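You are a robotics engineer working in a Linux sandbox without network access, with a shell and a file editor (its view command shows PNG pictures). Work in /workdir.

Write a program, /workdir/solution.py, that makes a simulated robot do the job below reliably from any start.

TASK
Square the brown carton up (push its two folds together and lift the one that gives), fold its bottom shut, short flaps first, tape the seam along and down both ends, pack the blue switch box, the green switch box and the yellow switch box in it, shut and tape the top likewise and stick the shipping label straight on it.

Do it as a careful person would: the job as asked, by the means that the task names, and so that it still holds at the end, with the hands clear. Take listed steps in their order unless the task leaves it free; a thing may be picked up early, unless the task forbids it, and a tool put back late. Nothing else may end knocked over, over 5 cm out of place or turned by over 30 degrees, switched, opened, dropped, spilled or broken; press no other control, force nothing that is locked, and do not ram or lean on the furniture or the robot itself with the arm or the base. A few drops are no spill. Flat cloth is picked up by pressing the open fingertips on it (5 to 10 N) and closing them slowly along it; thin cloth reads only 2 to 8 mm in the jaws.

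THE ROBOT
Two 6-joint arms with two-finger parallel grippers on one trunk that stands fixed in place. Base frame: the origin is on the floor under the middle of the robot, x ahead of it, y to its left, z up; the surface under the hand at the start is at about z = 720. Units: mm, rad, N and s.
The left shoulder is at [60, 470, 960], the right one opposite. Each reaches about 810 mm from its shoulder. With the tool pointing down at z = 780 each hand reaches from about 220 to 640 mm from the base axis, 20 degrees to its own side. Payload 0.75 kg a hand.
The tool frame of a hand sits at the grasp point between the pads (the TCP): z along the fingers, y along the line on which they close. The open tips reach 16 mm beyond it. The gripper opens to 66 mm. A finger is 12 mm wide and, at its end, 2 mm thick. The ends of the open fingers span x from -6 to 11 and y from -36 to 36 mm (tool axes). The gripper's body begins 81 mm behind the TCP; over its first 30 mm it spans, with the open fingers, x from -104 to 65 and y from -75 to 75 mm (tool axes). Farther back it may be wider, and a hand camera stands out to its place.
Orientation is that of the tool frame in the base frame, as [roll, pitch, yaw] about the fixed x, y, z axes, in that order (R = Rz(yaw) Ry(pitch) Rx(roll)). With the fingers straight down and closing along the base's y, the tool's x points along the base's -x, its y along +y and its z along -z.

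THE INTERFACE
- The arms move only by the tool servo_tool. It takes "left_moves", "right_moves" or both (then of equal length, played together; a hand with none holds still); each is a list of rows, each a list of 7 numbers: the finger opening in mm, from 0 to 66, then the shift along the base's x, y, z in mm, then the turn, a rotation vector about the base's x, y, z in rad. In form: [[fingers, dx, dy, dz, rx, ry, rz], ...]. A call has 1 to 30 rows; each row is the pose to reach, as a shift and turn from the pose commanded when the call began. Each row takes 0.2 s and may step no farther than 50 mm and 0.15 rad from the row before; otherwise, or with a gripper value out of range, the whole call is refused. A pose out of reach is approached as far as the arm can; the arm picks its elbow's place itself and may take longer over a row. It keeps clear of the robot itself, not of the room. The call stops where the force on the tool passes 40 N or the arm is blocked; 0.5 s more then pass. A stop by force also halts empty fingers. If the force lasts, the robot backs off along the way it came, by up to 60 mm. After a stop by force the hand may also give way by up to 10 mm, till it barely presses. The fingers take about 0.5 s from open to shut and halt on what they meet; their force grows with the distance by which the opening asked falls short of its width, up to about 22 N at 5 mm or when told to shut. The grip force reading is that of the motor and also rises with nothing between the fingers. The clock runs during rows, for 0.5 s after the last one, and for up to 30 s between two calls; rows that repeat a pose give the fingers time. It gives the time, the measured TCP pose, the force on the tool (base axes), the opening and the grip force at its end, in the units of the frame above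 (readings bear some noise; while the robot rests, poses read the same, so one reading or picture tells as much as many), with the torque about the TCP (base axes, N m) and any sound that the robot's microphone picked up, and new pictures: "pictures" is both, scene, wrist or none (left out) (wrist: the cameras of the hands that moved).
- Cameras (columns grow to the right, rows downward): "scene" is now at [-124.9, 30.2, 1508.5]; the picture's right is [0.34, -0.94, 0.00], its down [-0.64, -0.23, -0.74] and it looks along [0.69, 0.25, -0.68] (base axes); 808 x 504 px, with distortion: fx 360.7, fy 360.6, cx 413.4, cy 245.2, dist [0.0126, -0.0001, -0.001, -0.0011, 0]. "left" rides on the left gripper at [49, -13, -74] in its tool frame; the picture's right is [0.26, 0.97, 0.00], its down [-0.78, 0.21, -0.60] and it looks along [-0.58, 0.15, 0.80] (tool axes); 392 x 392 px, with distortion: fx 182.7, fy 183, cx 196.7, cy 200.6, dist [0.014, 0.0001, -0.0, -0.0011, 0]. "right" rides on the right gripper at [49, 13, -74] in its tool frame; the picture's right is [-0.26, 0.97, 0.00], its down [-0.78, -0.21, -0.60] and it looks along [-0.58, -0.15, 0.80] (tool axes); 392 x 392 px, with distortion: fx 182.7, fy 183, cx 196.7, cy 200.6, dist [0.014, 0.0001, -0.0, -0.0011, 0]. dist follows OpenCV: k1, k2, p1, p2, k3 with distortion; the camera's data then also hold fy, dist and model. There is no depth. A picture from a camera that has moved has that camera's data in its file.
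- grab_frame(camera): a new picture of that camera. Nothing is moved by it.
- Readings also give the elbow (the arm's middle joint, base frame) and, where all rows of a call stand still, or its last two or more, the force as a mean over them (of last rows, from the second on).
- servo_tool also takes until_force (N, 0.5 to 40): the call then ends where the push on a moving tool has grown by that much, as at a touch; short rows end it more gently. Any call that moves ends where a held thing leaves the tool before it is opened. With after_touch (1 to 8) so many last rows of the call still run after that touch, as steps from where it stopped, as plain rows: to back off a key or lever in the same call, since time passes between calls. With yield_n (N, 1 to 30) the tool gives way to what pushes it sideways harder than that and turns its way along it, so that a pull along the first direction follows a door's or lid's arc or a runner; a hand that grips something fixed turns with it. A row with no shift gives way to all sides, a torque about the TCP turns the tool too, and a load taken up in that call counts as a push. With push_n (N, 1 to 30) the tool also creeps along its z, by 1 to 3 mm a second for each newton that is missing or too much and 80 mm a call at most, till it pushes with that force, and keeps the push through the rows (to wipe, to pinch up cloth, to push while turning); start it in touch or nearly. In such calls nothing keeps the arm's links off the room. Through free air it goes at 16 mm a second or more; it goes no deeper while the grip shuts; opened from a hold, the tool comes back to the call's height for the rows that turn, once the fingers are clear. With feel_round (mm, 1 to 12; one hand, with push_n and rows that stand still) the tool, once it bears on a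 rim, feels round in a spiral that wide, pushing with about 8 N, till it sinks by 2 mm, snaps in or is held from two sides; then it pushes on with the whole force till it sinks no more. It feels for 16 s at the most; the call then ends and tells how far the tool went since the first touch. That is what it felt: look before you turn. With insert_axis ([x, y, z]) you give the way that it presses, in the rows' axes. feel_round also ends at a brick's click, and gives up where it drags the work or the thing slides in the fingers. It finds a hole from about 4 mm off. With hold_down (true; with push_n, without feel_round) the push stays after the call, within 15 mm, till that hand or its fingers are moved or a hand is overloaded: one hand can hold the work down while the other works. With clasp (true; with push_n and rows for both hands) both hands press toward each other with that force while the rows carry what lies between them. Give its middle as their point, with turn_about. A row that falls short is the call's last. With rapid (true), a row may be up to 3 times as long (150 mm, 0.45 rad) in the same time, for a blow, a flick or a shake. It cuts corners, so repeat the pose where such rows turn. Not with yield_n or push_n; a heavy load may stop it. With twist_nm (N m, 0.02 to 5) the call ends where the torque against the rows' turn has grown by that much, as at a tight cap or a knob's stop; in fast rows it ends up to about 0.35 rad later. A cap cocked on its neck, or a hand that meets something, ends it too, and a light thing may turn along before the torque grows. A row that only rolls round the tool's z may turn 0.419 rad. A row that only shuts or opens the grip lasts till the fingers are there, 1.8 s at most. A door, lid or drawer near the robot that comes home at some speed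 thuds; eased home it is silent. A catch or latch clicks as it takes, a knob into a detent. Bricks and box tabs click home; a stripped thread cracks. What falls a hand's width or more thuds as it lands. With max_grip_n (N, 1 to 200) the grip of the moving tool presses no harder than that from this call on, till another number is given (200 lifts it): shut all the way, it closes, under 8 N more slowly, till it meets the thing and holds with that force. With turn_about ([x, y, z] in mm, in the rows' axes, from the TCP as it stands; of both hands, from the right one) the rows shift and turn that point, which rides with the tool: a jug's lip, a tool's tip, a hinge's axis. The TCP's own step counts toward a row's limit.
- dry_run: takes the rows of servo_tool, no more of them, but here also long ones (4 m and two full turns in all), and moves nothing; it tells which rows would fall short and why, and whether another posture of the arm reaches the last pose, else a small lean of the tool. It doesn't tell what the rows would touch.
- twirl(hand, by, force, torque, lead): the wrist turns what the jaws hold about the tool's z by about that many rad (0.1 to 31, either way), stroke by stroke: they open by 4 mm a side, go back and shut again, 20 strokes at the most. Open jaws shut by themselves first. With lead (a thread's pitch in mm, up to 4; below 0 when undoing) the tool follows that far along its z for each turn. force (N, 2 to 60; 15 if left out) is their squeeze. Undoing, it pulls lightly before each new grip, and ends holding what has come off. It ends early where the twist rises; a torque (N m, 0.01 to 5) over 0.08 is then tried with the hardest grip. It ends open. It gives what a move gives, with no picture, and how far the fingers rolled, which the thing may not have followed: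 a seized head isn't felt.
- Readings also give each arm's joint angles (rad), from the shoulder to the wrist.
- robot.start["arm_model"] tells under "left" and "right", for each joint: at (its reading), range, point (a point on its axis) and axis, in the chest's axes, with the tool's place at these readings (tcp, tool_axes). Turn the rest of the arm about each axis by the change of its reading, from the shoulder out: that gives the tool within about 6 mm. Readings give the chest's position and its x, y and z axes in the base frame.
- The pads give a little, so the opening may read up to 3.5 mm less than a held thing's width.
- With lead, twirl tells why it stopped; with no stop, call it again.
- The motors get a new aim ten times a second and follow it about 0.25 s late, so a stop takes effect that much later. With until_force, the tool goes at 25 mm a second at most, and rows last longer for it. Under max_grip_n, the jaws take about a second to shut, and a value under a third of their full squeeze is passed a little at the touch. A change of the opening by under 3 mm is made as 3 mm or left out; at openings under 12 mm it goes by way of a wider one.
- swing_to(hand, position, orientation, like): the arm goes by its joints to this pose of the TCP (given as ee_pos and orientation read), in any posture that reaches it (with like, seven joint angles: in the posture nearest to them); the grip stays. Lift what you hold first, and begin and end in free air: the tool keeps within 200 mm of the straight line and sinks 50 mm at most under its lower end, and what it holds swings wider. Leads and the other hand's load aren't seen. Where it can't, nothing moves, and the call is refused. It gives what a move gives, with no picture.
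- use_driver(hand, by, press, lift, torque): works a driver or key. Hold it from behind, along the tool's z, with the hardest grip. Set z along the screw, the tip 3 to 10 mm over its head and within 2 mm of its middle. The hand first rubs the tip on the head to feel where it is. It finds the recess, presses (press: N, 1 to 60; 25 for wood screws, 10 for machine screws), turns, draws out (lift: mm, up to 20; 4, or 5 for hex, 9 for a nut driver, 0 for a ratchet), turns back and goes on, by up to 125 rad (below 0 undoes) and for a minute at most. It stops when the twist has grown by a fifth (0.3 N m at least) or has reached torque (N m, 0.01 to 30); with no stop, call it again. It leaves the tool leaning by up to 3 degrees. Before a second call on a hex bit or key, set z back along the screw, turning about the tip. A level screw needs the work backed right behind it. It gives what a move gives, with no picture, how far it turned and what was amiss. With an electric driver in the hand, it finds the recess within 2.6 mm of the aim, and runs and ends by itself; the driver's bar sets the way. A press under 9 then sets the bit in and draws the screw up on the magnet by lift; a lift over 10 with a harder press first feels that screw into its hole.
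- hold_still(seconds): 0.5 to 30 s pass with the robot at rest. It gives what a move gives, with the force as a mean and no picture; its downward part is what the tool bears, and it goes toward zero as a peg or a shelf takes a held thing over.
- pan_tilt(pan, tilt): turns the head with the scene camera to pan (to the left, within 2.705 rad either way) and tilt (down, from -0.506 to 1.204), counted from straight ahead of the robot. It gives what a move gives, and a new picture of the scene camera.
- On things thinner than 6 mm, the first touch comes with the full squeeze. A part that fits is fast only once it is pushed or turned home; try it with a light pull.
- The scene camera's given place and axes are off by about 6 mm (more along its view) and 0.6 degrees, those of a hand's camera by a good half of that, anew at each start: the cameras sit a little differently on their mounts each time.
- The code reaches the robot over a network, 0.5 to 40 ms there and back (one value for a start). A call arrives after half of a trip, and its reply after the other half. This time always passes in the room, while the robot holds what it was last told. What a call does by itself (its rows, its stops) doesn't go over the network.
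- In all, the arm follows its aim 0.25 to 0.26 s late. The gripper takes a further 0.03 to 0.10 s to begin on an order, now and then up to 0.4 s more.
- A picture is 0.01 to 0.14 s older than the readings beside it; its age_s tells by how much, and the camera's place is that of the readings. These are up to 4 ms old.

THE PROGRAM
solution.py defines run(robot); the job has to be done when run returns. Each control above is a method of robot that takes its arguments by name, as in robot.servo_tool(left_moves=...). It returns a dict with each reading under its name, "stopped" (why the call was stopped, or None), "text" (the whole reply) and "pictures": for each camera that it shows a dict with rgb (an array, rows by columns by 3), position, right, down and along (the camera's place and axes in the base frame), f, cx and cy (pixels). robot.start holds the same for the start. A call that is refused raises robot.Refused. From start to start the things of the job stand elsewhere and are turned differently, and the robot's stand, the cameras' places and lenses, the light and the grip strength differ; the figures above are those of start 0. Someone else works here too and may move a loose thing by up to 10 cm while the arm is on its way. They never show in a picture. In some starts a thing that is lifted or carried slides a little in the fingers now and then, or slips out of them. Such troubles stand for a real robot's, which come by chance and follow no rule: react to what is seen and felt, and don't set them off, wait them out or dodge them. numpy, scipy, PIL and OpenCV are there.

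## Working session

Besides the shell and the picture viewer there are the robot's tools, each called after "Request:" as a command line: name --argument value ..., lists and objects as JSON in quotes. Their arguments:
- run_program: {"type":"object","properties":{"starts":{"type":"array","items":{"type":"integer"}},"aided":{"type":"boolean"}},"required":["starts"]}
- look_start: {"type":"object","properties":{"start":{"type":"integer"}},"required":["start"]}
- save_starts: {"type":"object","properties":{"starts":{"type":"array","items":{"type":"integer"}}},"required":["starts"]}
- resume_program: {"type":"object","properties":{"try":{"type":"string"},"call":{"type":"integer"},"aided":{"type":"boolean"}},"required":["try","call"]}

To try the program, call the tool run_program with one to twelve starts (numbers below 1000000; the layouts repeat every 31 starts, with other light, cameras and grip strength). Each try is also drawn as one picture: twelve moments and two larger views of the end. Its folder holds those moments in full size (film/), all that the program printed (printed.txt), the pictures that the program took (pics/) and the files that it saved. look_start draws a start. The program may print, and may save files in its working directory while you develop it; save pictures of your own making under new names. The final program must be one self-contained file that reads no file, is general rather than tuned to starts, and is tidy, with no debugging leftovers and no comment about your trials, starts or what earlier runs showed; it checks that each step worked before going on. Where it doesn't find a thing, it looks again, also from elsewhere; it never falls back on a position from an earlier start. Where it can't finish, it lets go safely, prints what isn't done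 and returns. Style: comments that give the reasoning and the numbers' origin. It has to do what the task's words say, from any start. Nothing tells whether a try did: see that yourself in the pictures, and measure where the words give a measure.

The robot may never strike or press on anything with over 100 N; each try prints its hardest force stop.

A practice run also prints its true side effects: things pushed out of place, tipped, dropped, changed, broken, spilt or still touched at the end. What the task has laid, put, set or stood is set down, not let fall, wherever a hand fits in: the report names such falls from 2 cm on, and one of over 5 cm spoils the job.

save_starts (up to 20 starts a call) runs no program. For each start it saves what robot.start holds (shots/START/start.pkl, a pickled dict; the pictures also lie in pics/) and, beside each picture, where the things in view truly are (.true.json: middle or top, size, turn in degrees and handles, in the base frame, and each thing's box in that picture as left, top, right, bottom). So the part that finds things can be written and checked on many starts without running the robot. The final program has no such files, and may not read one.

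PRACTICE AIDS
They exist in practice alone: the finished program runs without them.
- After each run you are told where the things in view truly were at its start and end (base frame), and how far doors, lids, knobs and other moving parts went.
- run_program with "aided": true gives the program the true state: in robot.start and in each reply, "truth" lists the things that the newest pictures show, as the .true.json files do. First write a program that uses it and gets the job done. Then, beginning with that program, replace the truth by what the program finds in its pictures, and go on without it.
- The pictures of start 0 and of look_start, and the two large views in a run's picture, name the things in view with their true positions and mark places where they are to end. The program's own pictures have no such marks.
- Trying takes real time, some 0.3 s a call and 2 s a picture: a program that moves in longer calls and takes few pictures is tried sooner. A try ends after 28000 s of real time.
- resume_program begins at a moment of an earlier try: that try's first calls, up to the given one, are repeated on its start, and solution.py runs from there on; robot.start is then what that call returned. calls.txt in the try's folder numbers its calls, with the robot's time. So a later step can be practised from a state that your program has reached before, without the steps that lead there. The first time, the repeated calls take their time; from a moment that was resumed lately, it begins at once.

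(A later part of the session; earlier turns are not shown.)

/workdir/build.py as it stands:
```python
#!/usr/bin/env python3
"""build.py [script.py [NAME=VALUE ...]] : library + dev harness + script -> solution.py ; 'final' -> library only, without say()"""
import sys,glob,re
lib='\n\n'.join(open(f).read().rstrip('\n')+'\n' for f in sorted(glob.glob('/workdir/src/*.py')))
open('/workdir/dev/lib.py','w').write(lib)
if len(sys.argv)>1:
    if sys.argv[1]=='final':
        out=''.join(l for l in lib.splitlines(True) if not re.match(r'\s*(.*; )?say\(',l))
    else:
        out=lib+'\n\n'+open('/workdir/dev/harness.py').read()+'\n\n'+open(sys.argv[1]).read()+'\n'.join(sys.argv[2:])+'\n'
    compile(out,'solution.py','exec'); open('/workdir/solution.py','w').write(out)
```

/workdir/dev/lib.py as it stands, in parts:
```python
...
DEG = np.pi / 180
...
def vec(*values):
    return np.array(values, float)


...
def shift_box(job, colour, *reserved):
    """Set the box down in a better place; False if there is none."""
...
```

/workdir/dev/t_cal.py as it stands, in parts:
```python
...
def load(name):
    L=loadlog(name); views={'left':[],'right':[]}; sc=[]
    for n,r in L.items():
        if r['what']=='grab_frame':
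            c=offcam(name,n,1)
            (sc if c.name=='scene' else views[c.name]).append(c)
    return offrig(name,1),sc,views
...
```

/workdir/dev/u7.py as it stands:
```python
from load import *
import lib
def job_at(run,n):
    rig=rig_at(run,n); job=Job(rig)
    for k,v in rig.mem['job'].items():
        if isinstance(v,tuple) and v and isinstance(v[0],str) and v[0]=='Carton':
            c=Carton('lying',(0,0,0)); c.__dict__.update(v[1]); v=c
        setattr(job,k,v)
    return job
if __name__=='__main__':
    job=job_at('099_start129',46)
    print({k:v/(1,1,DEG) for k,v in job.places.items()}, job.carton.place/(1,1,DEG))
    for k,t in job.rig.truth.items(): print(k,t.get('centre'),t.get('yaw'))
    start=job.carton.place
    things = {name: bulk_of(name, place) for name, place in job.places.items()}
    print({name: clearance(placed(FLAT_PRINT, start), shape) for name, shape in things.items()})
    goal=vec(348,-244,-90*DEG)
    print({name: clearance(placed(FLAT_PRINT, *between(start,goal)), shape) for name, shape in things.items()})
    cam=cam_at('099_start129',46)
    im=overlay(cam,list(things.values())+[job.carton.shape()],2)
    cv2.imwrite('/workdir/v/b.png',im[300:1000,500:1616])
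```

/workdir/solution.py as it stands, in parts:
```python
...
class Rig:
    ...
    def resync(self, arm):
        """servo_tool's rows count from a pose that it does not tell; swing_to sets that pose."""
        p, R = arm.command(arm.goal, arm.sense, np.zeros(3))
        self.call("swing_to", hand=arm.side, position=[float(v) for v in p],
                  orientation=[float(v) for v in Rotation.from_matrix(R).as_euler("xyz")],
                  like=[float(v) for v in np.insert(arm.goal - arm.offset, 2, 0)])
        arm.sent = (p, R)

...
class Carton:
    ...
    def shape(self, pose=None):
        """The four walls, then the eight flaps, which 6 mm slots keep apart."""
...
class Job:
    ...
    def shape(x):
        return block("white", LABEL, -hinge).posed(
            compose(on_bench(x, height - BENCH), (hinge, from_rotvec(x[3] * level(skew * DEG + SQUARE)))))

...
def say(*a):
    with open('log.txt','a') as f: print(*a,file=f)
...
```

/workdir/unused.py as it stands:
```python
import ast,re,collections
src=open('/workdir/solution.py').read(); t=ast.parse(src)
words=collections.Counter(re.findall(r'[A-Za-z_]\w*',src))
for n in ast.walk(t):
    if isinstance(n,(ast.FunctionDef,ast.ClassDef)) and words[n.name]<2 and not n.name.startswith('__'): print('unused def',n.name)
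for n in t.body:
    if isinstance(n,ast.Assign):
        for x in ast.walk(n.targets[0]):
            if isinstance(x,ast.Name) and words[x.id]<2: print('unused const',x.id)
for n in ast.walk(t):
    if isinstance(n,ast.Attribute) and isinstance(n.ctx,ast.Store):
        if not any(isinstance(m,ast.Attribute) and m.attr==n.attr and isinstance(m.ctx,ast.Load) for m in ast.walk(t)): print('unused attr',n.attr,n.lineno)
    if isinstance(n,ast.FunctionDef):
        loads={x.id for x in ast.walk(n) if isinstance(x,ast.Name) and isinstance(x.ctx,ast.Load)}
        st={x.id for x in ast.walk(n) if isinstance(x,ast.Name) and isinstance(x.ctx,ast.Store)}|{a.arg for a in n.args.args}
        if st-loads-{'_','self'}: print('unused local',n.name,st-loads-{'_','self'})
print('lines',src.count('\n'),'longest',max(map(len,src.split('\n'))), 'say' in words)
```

```bash
cd /workdir && for s in 224 225 226 227 228 229 230 231 232 233; do d=runs/122_start$s/pics; echo $s $(stat -c %y $d/$(ls $d | head -1) | cut -c12-19) $(stat -c %y $d/$(ls $d | tail -1) | cut -c12-19); done; cd dev; cat > t19.py <<'E'
from u7 import *
import lib
lib.say=lambda *a: print('   ',*a)
job=job_at('118_start213',251)
job.places.update(green=vec(320,59,-10*DEG),yellow=vec(376,149,-5*DEG))
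job.begin=lambda p: None; job.move=lambda *a,**k: None
lib.take_box=lambda *a: print('take')
for k in range(5):
    job.places['blue']=vec(673,-357,65*DEG); print(k,shift_box(job,'blue'),job.places['blue'],job.drags['blue'])
E
timeout 60 python3 t19.py; cd ..; python3 build.py final; python3 unused.py; python3 -c "import solution"; grep -c "say(" solution.py; diff final_b.py solution.py; cp solution.py final_c.py
```

```text
224 00:00:00 00:00:00
225 00:00:00 00:00:00
226 00:00:00 00:00:00
227 00:00:00 00:00:00
228 00:00:00 00:00:00
229 00:00:00 00:00:00
230 00:00:00 00:00:00
231 00:00:00 00:00:00
232 00:00:00 00:00:00
233 00:00:00 00:00:00
       drag blue [ 673. -357.   65.] 33 3 right [-44.4   7.4   0. ] [ 0.6  0.1 -0.8]
0 True [ 648.3 -352.9    1.1] 1
       drag blue [ 673. -357.   65.] 33 3 right [-39.   45.6   0. ] [ 0.6  0.1 -0.8]
1 True [ 647.  -326.6    1.1] 2
       drag blue [ 673. -357.   65.] 33 3 right [-48.8  57.    0. ] [ 0.3  0.1 -0.9]
2 True [ 637.2 -315.2    1.1] 3
       drag blue [ 673. -357.   65.] 33 3 right [-48.8  57.    0. ] [ 0.3  0.1 -0.9]
3 True [ 637.2 -315.2    1.1] 4
       shift blue [ 673. -357.   65.] ('right', array([ 320. , -380. ,   79.1]))
take
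4 True [ 673.  -357.     1.1] 4
unused def run
lines 2677 longest 160 False
0
1141a1142
>         self.drags = dict.fromkeys(BOXES, 0)       # how often each box has been dragged since it was last lifted
1276c1277
< def drag(job, arms, name, balls, top, press, toward, will_do):
---
> def drag(job, arms, name, balls, top, press, toward, will_do, least=45):
1281c1282
<     for far, turn, arm in itertools.product((45, 90, 135, 180), (0, 40, -40, 80, -80, 125, -125, 180), arms):
---
>     for far, turn, arm in itertools.product(range(least, 181, 45), (0, 40, -40, 80, -80, 125, -125, 180), arms):
2049,2051c2050,2054
<     obstacles, safe = job.things(colour), on_the_bench(job)
<     job.places[colour] = drag(job, job.rig.arms, colour, BOX_BALLS, BOX[2], 5.0, RELAY, lambda place: safe(place) and any(
<         way_to_box(job, arm, place, PLAIN_GRIPS, obstacles)[0] >= AMPLE for arm in job.rig.arms))
---
>     """The joints' friction can use up a light, short pull, so each further one is firmer and longer."""
>     obstacles, safe, again = job.things(colour), on_the_bench(job), min(job.drags[colour], 2)
>     job.drags[colour] += 1
>     job.places[colour] = drag(job, job.rig.arms, colour, BOX_BALLS, BOX[2], 5.0 + 4 * again, RELAY, lambda place: safe(place) and any(
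>         way_to_box(job, arm, place, PLAIN_GRIPS, obstacles)[0] >= AMPLE for arm in job.rig.arms), 45 + 15 * again)
2107c2110
<     job.carried = (arm, colour, place, grip)
---
>     job.carried, job.drags[colour] = (arm, colour, place, grip), 0
2151c2154,2155
<     if holds[0][0] < HEMMED_IN:
---
>     # Where dragging does not help, the fingers feel their way into less room than is reckoned with.
>     if holds[0][0] < HEMMED_IN - 5 * np.clip(job.drags[colour] - 2, 0, 3):
```

Request:
run_program --starts '[234,235,236,237]'

```text
start 234: the program ran to its end; ended at 1097 s after 595 calls; force stops 0; side effects: none; picture: runs/124_start234/film.png
truly, at the start (base frame, mm): brown carton middle [378.0, -150.0, 722.0], turned -90.0 degrees; blue switch box middle [373.0, 15.0, 743.0], turned 2.0 degrees; brown carton inside top [333.0, -150.0, 803.0], turned -90.0 degrees; green switch box middle [517.0, 201.0, 743.0], turned -1.0 degrees; yellow switch box middle [350.0, 122.0, 743.0], turned -140.0 degrees; shipping label middle [533.0, 100.0, 795.0], turned -90.0 degrees; brown carton left wall middle [378.0, -120.0, 728.0], turned to 2.0 degrees (shut 90.0, open 0.0); brown carton left bottom flap middle [291.0, -120.0, 728.0], turned to 0.0 degrees (shut 90.0, open 0.0); brown carton left top flap middle [465.0, -120.0, 728.0], turned to 0.0 degrees (shut 90.0, open 0.0); brown carton front bottom flap middle [287.0, -150.0, 722.0], turned to 0.0 degrees (shut 90.0, open 0.0); brown carton front top flap middle [469.0, -150.0, 722.0], turned to 0.0 degrees (shut 90.0, open 0.0); brown carton back wall middle [378.0, -310.0, 731.0], turned to 178.0 degrees (shut 90.0, open 0.0); brown carton back bottom flap middle [287.0, -310.0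, 731.0], turned to 0.0 degrees (shut 90.0, open 0.0); brown carton back top flap middle [469.0, -310.0, 731.0], turned to 0.0 degrees (shut 90.0, open 0.0); label feeder middle [559.0, 100.0, 757.0], turned -90.0 degrees; red tape gun middle [412.0, -538.0, 749.0], turned 6.0 degrees
truly, at the end (base frame, mm): brown carton middle [501.0, -172.0, 772.0], turned -65.0 degrees; shipping label middle [393.0, -227.0, 825.0], turned -156.0 degrees; red tape gun middle [416.0, -536.0, 749.0], turned 12.0 degrees; brown carton right top flap middle [456.0, -269.0, 819.0], turned to 90.0 degrees (shut 90.0, open 0.0); brown carton right wall middle [472.0, -307.0, 772.0], turned to 91.2 degrees (shut 90.0, open 0.0); brown carton back top flap middle [388.0, -221.0, 823.0], turned to 90.3 degrees (shut 90.0, open 0.0); brown carton back wall middle [351.0, -238.0, 772.0], turned to 88.8 degrees (shut 90.0, open 0.0)
truly, parts that move: brown carton left wall turns from 90 (shut) to 0 (open) degrees: 2 at the start, 2 to 135 on the way, 91.2 at the end; brown carton left bottom flap turns from 90 (shut) to 0 (open) degrees: 0 at the start, 0 to 105.6 on the way, 89.7 at the end; brown carton left top flap turns from 90 (shut) to 0 (open) degrees: 0 at the start, 0 to 106 on the way, 90 at the end; brown carton front bottom flap turns from 90 (shut) to 0 (open) degrees: 0 at the start, -1.2 to 90.3 on the way, 90 at the end; brown carton front top flap turns from 90 (shut) to 0 (open) degrees: 0 at the start, -13.8 to 90.3 on the way, 90.2 at the end; brown carton back wall turns from 90 (shut) to 0 (open) degrees: 178 at the start, 45 to 178 on the way, 88.8 at the end; brown carton back bottom flap turns from 90 (shut) to 0 (open) degrees: 0 at the start, -17.6 to 90.3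 on the way, 90 at the end; brown carton back top flap turns from 90 (shut) to 0 (open) degrees: 0 at the start, -1.8 to 90.3 on the way, 90.3 at the end

start 235: the program ran to its end; ended at 1054 s after 565 calls; force stops 0; side effects: none; picture: runs/124_start235/film.png
truly, at the start (base frame, mm): brown carton middle [453.0, -181.0, 722.0], turned -79.0 degrees; blue switch box middle [298.0, 106.0, 743.0], turned -93.0 degrees; brown carton inside top [409.0, -189.0, 803.0], turned -79.0 degrees; green switch box middle [500.0, 53.0, 743.0], turned 150.0 degrees; yellow switch box middle [406.0, 181.0, 743.0], turned 14.0 degrees; shipping label middle [631.0, 65.0, 795.0], turned -78.0 degrees; brown carton left bottom flap middle [361.0, -168.0, 728.0], turned to 0.0 degrees (shut 90.0, open 0.0); brown carton left wall middle [447.0, -151.0, 728.0], turned to 2.0 degrees (shut 90.0, open 0.0); brown carton front bottom flap middle [363.0, -199.0, 722.0], turned to 0.0 degrees (shut 90.0, open 0.0); brown carton left top flap middle [532.0, -134.0, 728.0], turned to 0.0 degrees (shut 90.0, open 0.0); brown carton front top flap middle [542.0, -162.0, 722.0], turned to 0.0 degrees (shut 90.0, open 0.0); brown carton back bottom flap middle [395.0, -355.0, 731.0], turned to 0.0 degrees (shut 90.0, open 0.0); brown carton back wall middle [484.0, -337.0, 731.0], turned to 178.0 degrees (shut 90.0, open 0.0); brown carton back top flap middle [574.0, -319.0, 731.0], turned to 0.0 degrees (shut 90.0, open 0.0); label feeder middle [656.0, 70.0, 757.0], turned -78.0 degrees
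truly, at the end (base frame, mm): brown carton middle [501.0, -170.0, 772.0], turned -67.0 degrees; shipping label middle [464.0, -184.0, 825.0], turned -155.0 degrees; red tape gun middle [539.0, -564.0, 749.0], turned 35.0 degrees; brown carton right top flap middle [453.0, -265.0, 819.0], turned to 90.0 degrees (shut 90.0, open 0.0); brown carton right wall middle [468.0, -303.0, 772.0], turned to 91.3 degrees (shut 90.0, open 0.0); brown carton back top flap middle [386.0, -215.0, 823.0], turned to 90.1 degrees (shut 90.0, open 0.0); brown carton back wall middle [348.0, -230.0, 772.0], turned to 88.7 degrees (shut 90.0, open 0.0)
truly, parts that move: brown carton left bottom flap turns from 90 (shut) to 0 (open) degrees: 0 at the start, 0 to 103.7 on the way, 89.7 at the end; brown carton left wall turns from 90 (shut) to 0 (open) degrees: 2 at the start, 2 to 135 on the way, 91.3 at the end; brown carton front bottom flap turns from 90 (shut) to 0 (open) degrees: 0 at the start, -1.6 to 90.3 on the way, 90 at the end; brown carton left top flap turns from 90 (shut) to 0 (open) degrees: 0 at the start, 0 to 104 on the way, 90 at the end; brown carton front top flap turns from 90 (shut) to 0 (open) degrees: 0 at the start, -23.8 to 90.3 on the way, 90.3 at the end; brown carton back bottom flap turns from 90 (shut) to 0 (open) degrees: 0 at the start, -24.2 to 90.3 on the way, 90 at the end; brown carton back wall turns from 90 (shut) to 0 (open) degrees: 178 at the start, 45 to 178 on the way, 88.7 at the end; brown carton back top flap turns from 90 (shut) to 0 (open) degrees: 0 at the start, -1.5 to 90.3 on the way, 90.1 at the end

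start 236: the program ran to its end; ended at 1083 s after 564 calls; force stops 0; side effects: none; picture: runs/124_start236/film.png
truly, at the start (base frame, mm): blue switch box middle [342.0, -35.0, 743.0], turned 3.0 degrees; brown carton inside top [374.0, -212.0, 803.0], turned -100.0 degrees; green switch box middle [335.0, 62.0, 743.0], turned -1.0 degrees; yellow switch box middle [402.0, 139.0, 743.0], turned 8.0 degrees; shipping label middle [522.0, 21.0, 795.0], turned -92.0 degrees; brown carton left wall middle [423.0, -189.0, 728.0], turned to 2.0 degrees (shut 90.0, open 0.0); brown carton left top flap middle [509.0, -204.0, 728.0], turned to 0.0 degrees (shut 90.0, open 0.0); brown carton left bottom flap middle [337.0, -175.0, 728.0], turned to 0.0 degrees (shut 90.0, open 0.0); brown carton front top flap middle [508.0, -234.0, 722.0], turned to 0.0 degrees (shut 90.0, open 0.0); brown carton front bottom flap middle [328.0, -204.0, 722.0], turned to 0.0 degrees (shut 90.0, open 0.0); brown carton back wall middle [391.0, -377.0, 731.0], turned to 178.0 degrees (shut 90.0, open 0.0); brown carton back top flap middle [481.0, -392.0, 731.0], turned to 0.0 degrees (shut 90.0, open 0.0); brown carton back bottom flap middle [301.0, -361.0, 731.0], turned to 0.0 degrees (shut 90.0, open 0.0); label feeder middle [548.0, 20.0, 757.0], turned -92.0 degrees; leaflet middle [772.0, -313.0, 853.0], turned -90.0 degrees
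truly, at the end (base frame, mm): brown carton middle [488.0, -182.0, 772.0], turned -69.0 degrees; shipping label middle [453.0, -202.0, 825.0], turned -159.0 degrees; brown carton right top flap middle [438.0, -276.0, 819.0], turned to 90.0 degrees (shut 90.0, open 0.0); brown carton right wall middle [452.0, -315.0, 772.0], turned to 91.3 degrees (shut 90.0, open 0.0); red tape gun middle [533.0, -615.0, 749.0], turned 6.0 degrees; brown carton back top flap middle [373.0, -224.0, 823.0], turned to 90.1 degrees (shut 90.0, open 0.0); brown carton back wall middle [335.0, -239.0, 772.0], turned to 88.7 degrees (shut 90.0, open 0.0)
truly, parts that move: brown carton left wall turns from 90 (shut) to 0 (open) degrees: 2 at the start, 2 to 135 on the way, 91.3 at the end; brown carton left top flap turns from 90 (shut) to 0 (open) degrees: 0 at the start, 0 to 103.2 on the way, 90 at the end; brown carton left bottom flap turns from 90 (shut) to 0 (open) degrees: 0 at the start, 0 to 105.3 on the way, 89.7 at the end; brown carton front top flap turns from 90 (shut) to 0 (open) degrees: 0 at the start, -16.6 to 90.3 on the way, 90.2 at the end; brown carton front bottom flap turns from 90 (shut) to 0 (open) degrees: 0 at the start, -1.2 to 90.3 on the way, 90 at the end; brown carton back wall turns from 90 (shut) to 0 (open) degrees: 178 at the start, 45 to 178 on the way, 88.7 at the end; brown carton back top flap turns from 90 (shut) to 0 (open) degrees: 0 at the start, -1.5 to 90.3 on the way, 90.1 at the end; brown carton back bottom flap turns from 90 (shut) to 0 (open) degrees: 0 at the start, -24 to 90.3 on the way, 90 at the end

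start 237: the program ran to its end; ended at 1348 s after 696 calls; force stops 0; side effects: none; picture: runs/124_start237/film.png
truly, at the start (base frame, mm): brown carton middle [422.0, -75.0, 722.0], turned -88.0 degrees; blue switch box middle [418.0, 128.0, 743.0], turned 167.0 degrees; brown carton inside top [377.0, -77.0, 803.0], turned -88.0 degrees; green switch box middle [504.0, 242.0, 743.0], turned 90.0 degrees; yellow switch box middle [330.0, 297.0, 743.0], turned 4.0 degrees; shipping label middle [665.0, 124.0, 795.0], turned -85.0 degrees; brown carton left bottom flap middle [333.0, -49.0, 728.0], turned to 0.0 degrees (shut 90.0, open 0.0); brown carton front bottom flap middle [331.0, -79.0, 722.0], turned to 0.0 degrees (shut 90.0, open 0.0); brown carton left wall middle [421.0, -45.0, 728.0], turned to 2.0 degrees (shut 90.0, open 0.0); brown carton back bottom flap middle [337.0, -239.0, 731.0], turned to 0.0 degrees (shut 90.0, open 0.0); brown carton back wall middle [428.0, -235.0, 731.0], turned to 178.0 degrees (shut 90.0, open 0.0); brown carton left top flap middle [508.0, -42.0, 728.0], turned to 0.0 degrees (shut 90.0, open 0.0); brown carton front top flap middle [513.0, -72.0, 722.0], turned to 0.0 degrees (shut 90.0, open 0.0); brown carton back top flap middle [519.0, -232.0, 731.0], turned to 0.0 degrees (shut 90.0, open 0.0); label feeder middle [691.0, 126.0, 757.0], turned -85.0 degrees; red tape gun middle [466.0, -419.0, 749.0], turned 19.0 degrees
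truly, at the end (base frame, mm): brown carton middle [491.0, -156.0, 772.0], turned -65.0 degrees; shipping label middle [455.0, -171.0, 825.0], turned -156.0 degrees; red tape gun middle [475.0, -434.0, 749.0], turned 21.0 degrees; brown carton right top flap middle [447.0, -253.0, 819.0], turned to 89.8 degrees (shut 90.0, open 0.0); brown carton right wall middle [463.0, -290.0, 772.0], turned to 91.3 degrees (shut 90.0, open 0.0); brown carton back top flap middle [378.0, -204.0, 823.0], turned to 89.9 degrees (shut 90.0, open 0.0)
truly, parts that move: brown carton left bottom flap turns from 90 (shut) to 0 (open) degrees: 0 at the start, 0 to 103.1 on the way, 89.7 at the end; brown carton front bottom flap turns from 90 (shut) to 0 (open) degrees: 0 at the start, -0.8 to 90.3 on the way, 90 at the end; brown carton left wall turns from 90 (shut) to 0 (open) degrees: 2 at the start, 2 to 135 on the way, 91.3 at the end; brown carton back bottom flap turns from 90 (shut) to 0 (open) degrees: 0 at the start, -20.4 to 90.3 on the way, 90 at the end; brown carton back wall turns from 90 (shut) to 0 (open) degrees: 178 at the start, 45 to 178 on the way, 88.7 at the end; brown carton left top flap turns from 90 (shut) to 0 (open) degrees: 0 at the start, 0 to 100.9 on the way, 89.8 at the end; brown carton front top flap turns from 90 (shut) to 0 (open) degrees: 0 at the start, -13.5 to 90.3 on the way, 90 at the end; brown carton back top flap turns from 90 (shut) to 0 (open) degrees: 0 at the start, -1 to 90.3 on the way, 89.9 at the end
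```

```bash
cd /workdir && cmp solution.py runs/124_start237/solution.py && echo same && python3 - <<'E'
import cv2,glob,json,numpy as np
runs=[f'122_start{s}' for s in range(228,234)]+[f'124_start{s}' for s in range(234,238)]
def crop(f):
    j=json.load(open(f[:-4]+'.json')); d=np.array([415,-200,810.])-j['position']; z=d@j['along']
    u=int(j['cx']+j['f']*(d@j['right'])/z); v=int(j['cy']+j['f']*(d@j['down'])/z)
    return cv2.imread(f)[v-85:v+85,u-85:u+85]
def score(im):
    h=cv2.cvtColor(im[30:120,40:135],cv2.COLOR_BGR2HSV); s=h[...,1]>110
    return min(((h[...,0]>100)&(h[...,0]<125)&s).sum(),((h[...,0]>55)&(h[...,0]<85)&s).sum()+1)
ends,packs=[],[]
for r in runs:
    fs=sorted(glob.glob(f'runs/{r}/pics/*_scene.png'))
    e=cv2.resize(crop(fs[-1]),None,fx=1.85,fy=1.85,interpolation=cv2.INTER_CUBIC); cv2.putText(e,r[-3:],(4,16),0,0.6,(0,255,255),2); ends.append(e)
    best=None
    for f in sorted(glob.glob(f'runs/{r}/pics/*.png')):
        if 'scene' in f: continue
        j=json.load(open(f[:-4]+'.json')); d=np.array([415,-200,770.])-j['position']; z=d@j['along']
        if z<=0 or j['along'][2]>-0.8 or np.hypot(*d[:2])>130: continue
        u=int(j['cx']+j['f']*(d@j['right'])/z); v=int(j['cy']+j['f']*(d@j['down'])/z)
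        im=cv2.imread(f); h=cv2.cvtColor(im[max(v-70,0):v+70,max(u-90,0):u+90],cv2.COLOR_BGR2HSV) if 0<u<392 and 0<v<392 else None
        if h is None: continue
        s=h[...,1]>110
        if ((h[...,0]>100)&(h[...,0]<125)&s).sum()>40 and ((h[...,0]>55)&(h[...,0]<85)&s).sum()>40: best=im
    p=cv2.resize(best if best is not None else np.zeros((9,9,3),np.uint8),ends[0].shape[1::-1]); cv2.putText(p,r[-3:],(4,16),0,0.6,(0,255,255),2); packs.append(p)
cv2.imwrite('v/a.png',np.vstack([np.hstack(ends[:5]),np.hstack(ends[5:])]))
cv2.imwrite('v/b.png',np.vstack([np.hstack(packs[:5]),np.hstack(packs[5:])]))
E
cat runs/124_start*/printed.txt runs/122_start22[89]/printed.txt runs/122_start23*/printed.txt | head
```

```text
same
```

View /workdir/v/a.png

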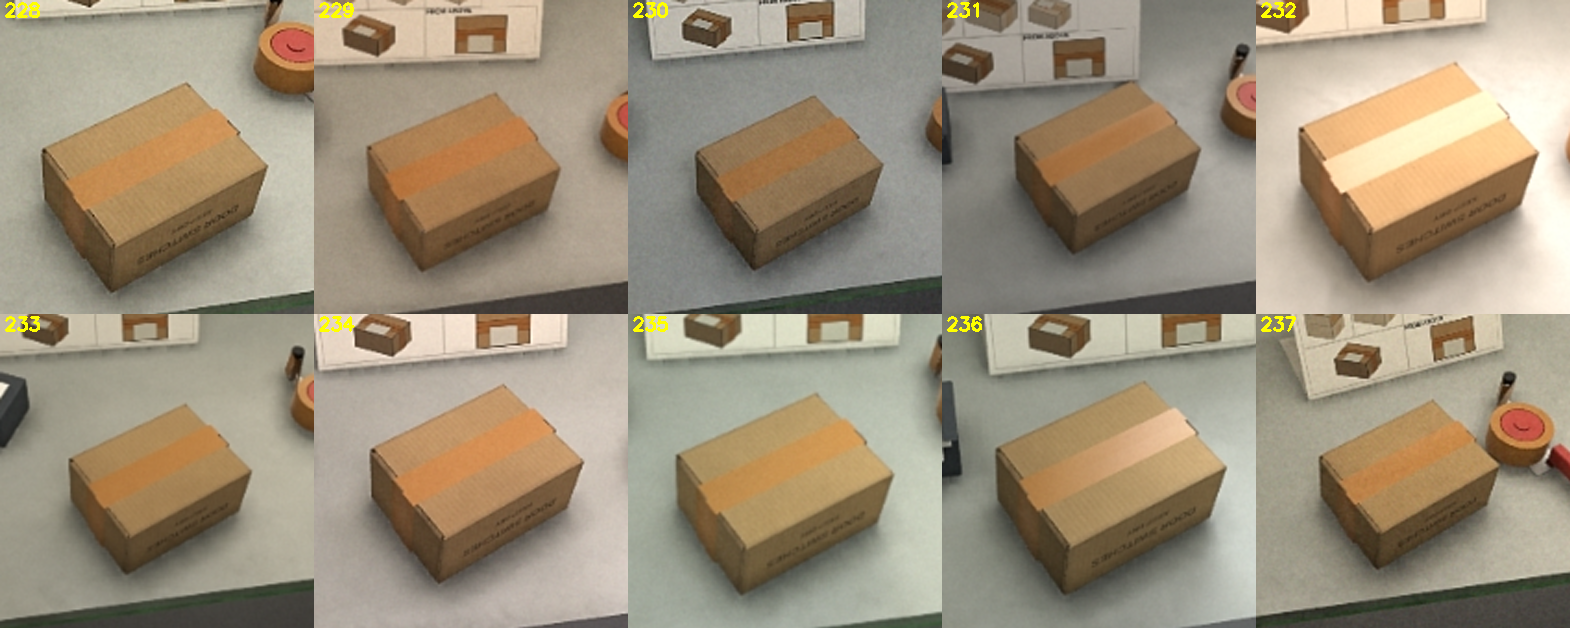

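View /workdir/v/b.png

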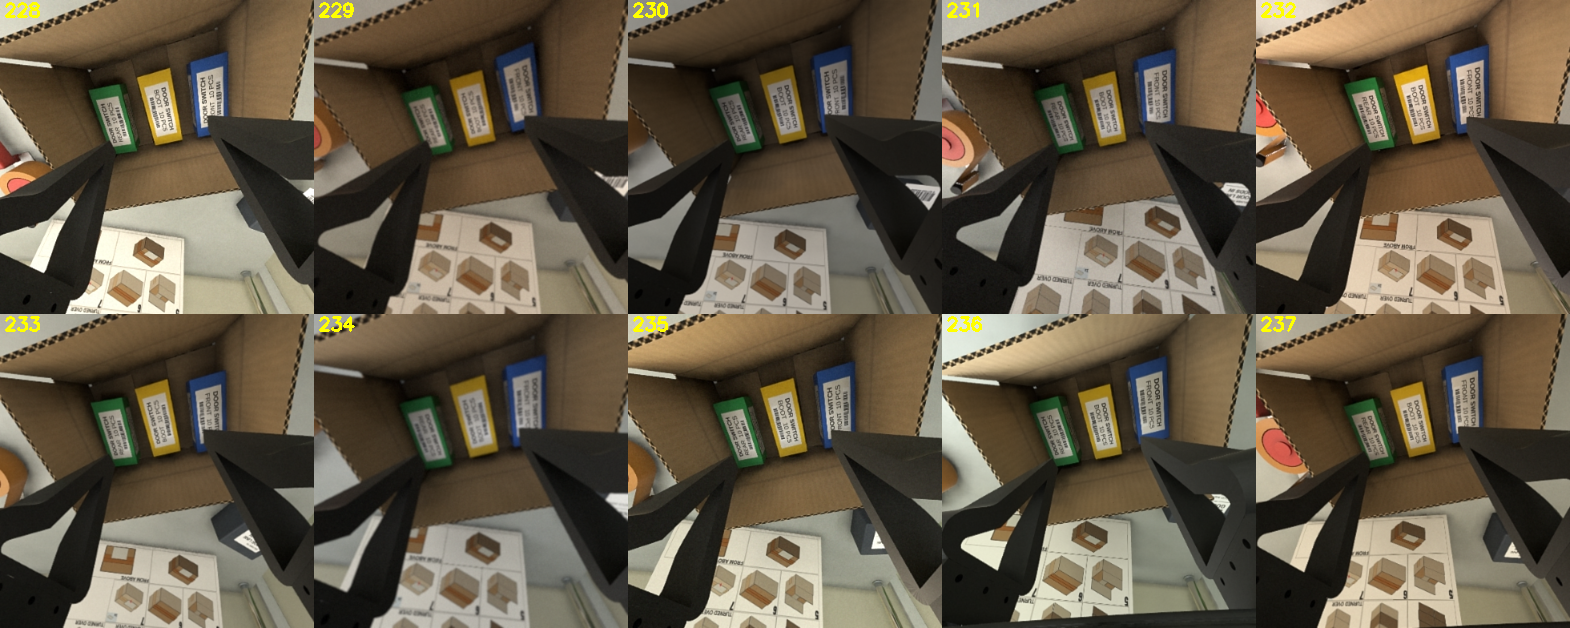

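```bash
cd /workdir && python3 - <<'E'
import cv2,numpy as np
runs=[f'122_start{s}' for s in range(228,234)]+[f'124_start{s}' for s in range(234,238)]
t=[]
for r in runs:
    im=cv2.imread(f'runs/{r}/film.png')[400:600,960:1280][20:170,90:250]; im=cv2.resize(im,None,fx=2,fy=2,interpolation=cv2.INTER_CUBIC); cv2.putText(im,r[-3:],(4,16),0,0.6,(0,255,255),2); t.append(im)
cv2.imwrite('v/a.png',np.vstack([np.hstack(t[:5]),np.hstack(t[5:])]))
E
```

```text
(no output)
```

View /workdir/v/a.png

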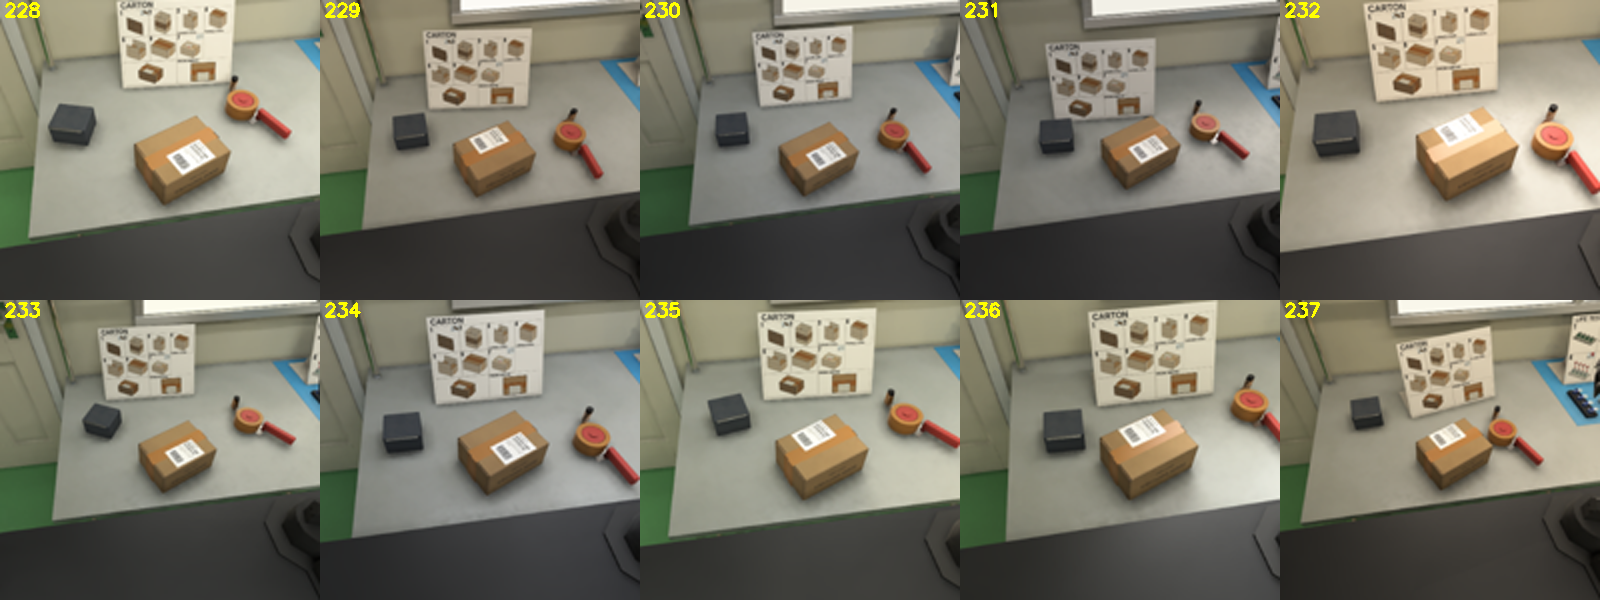

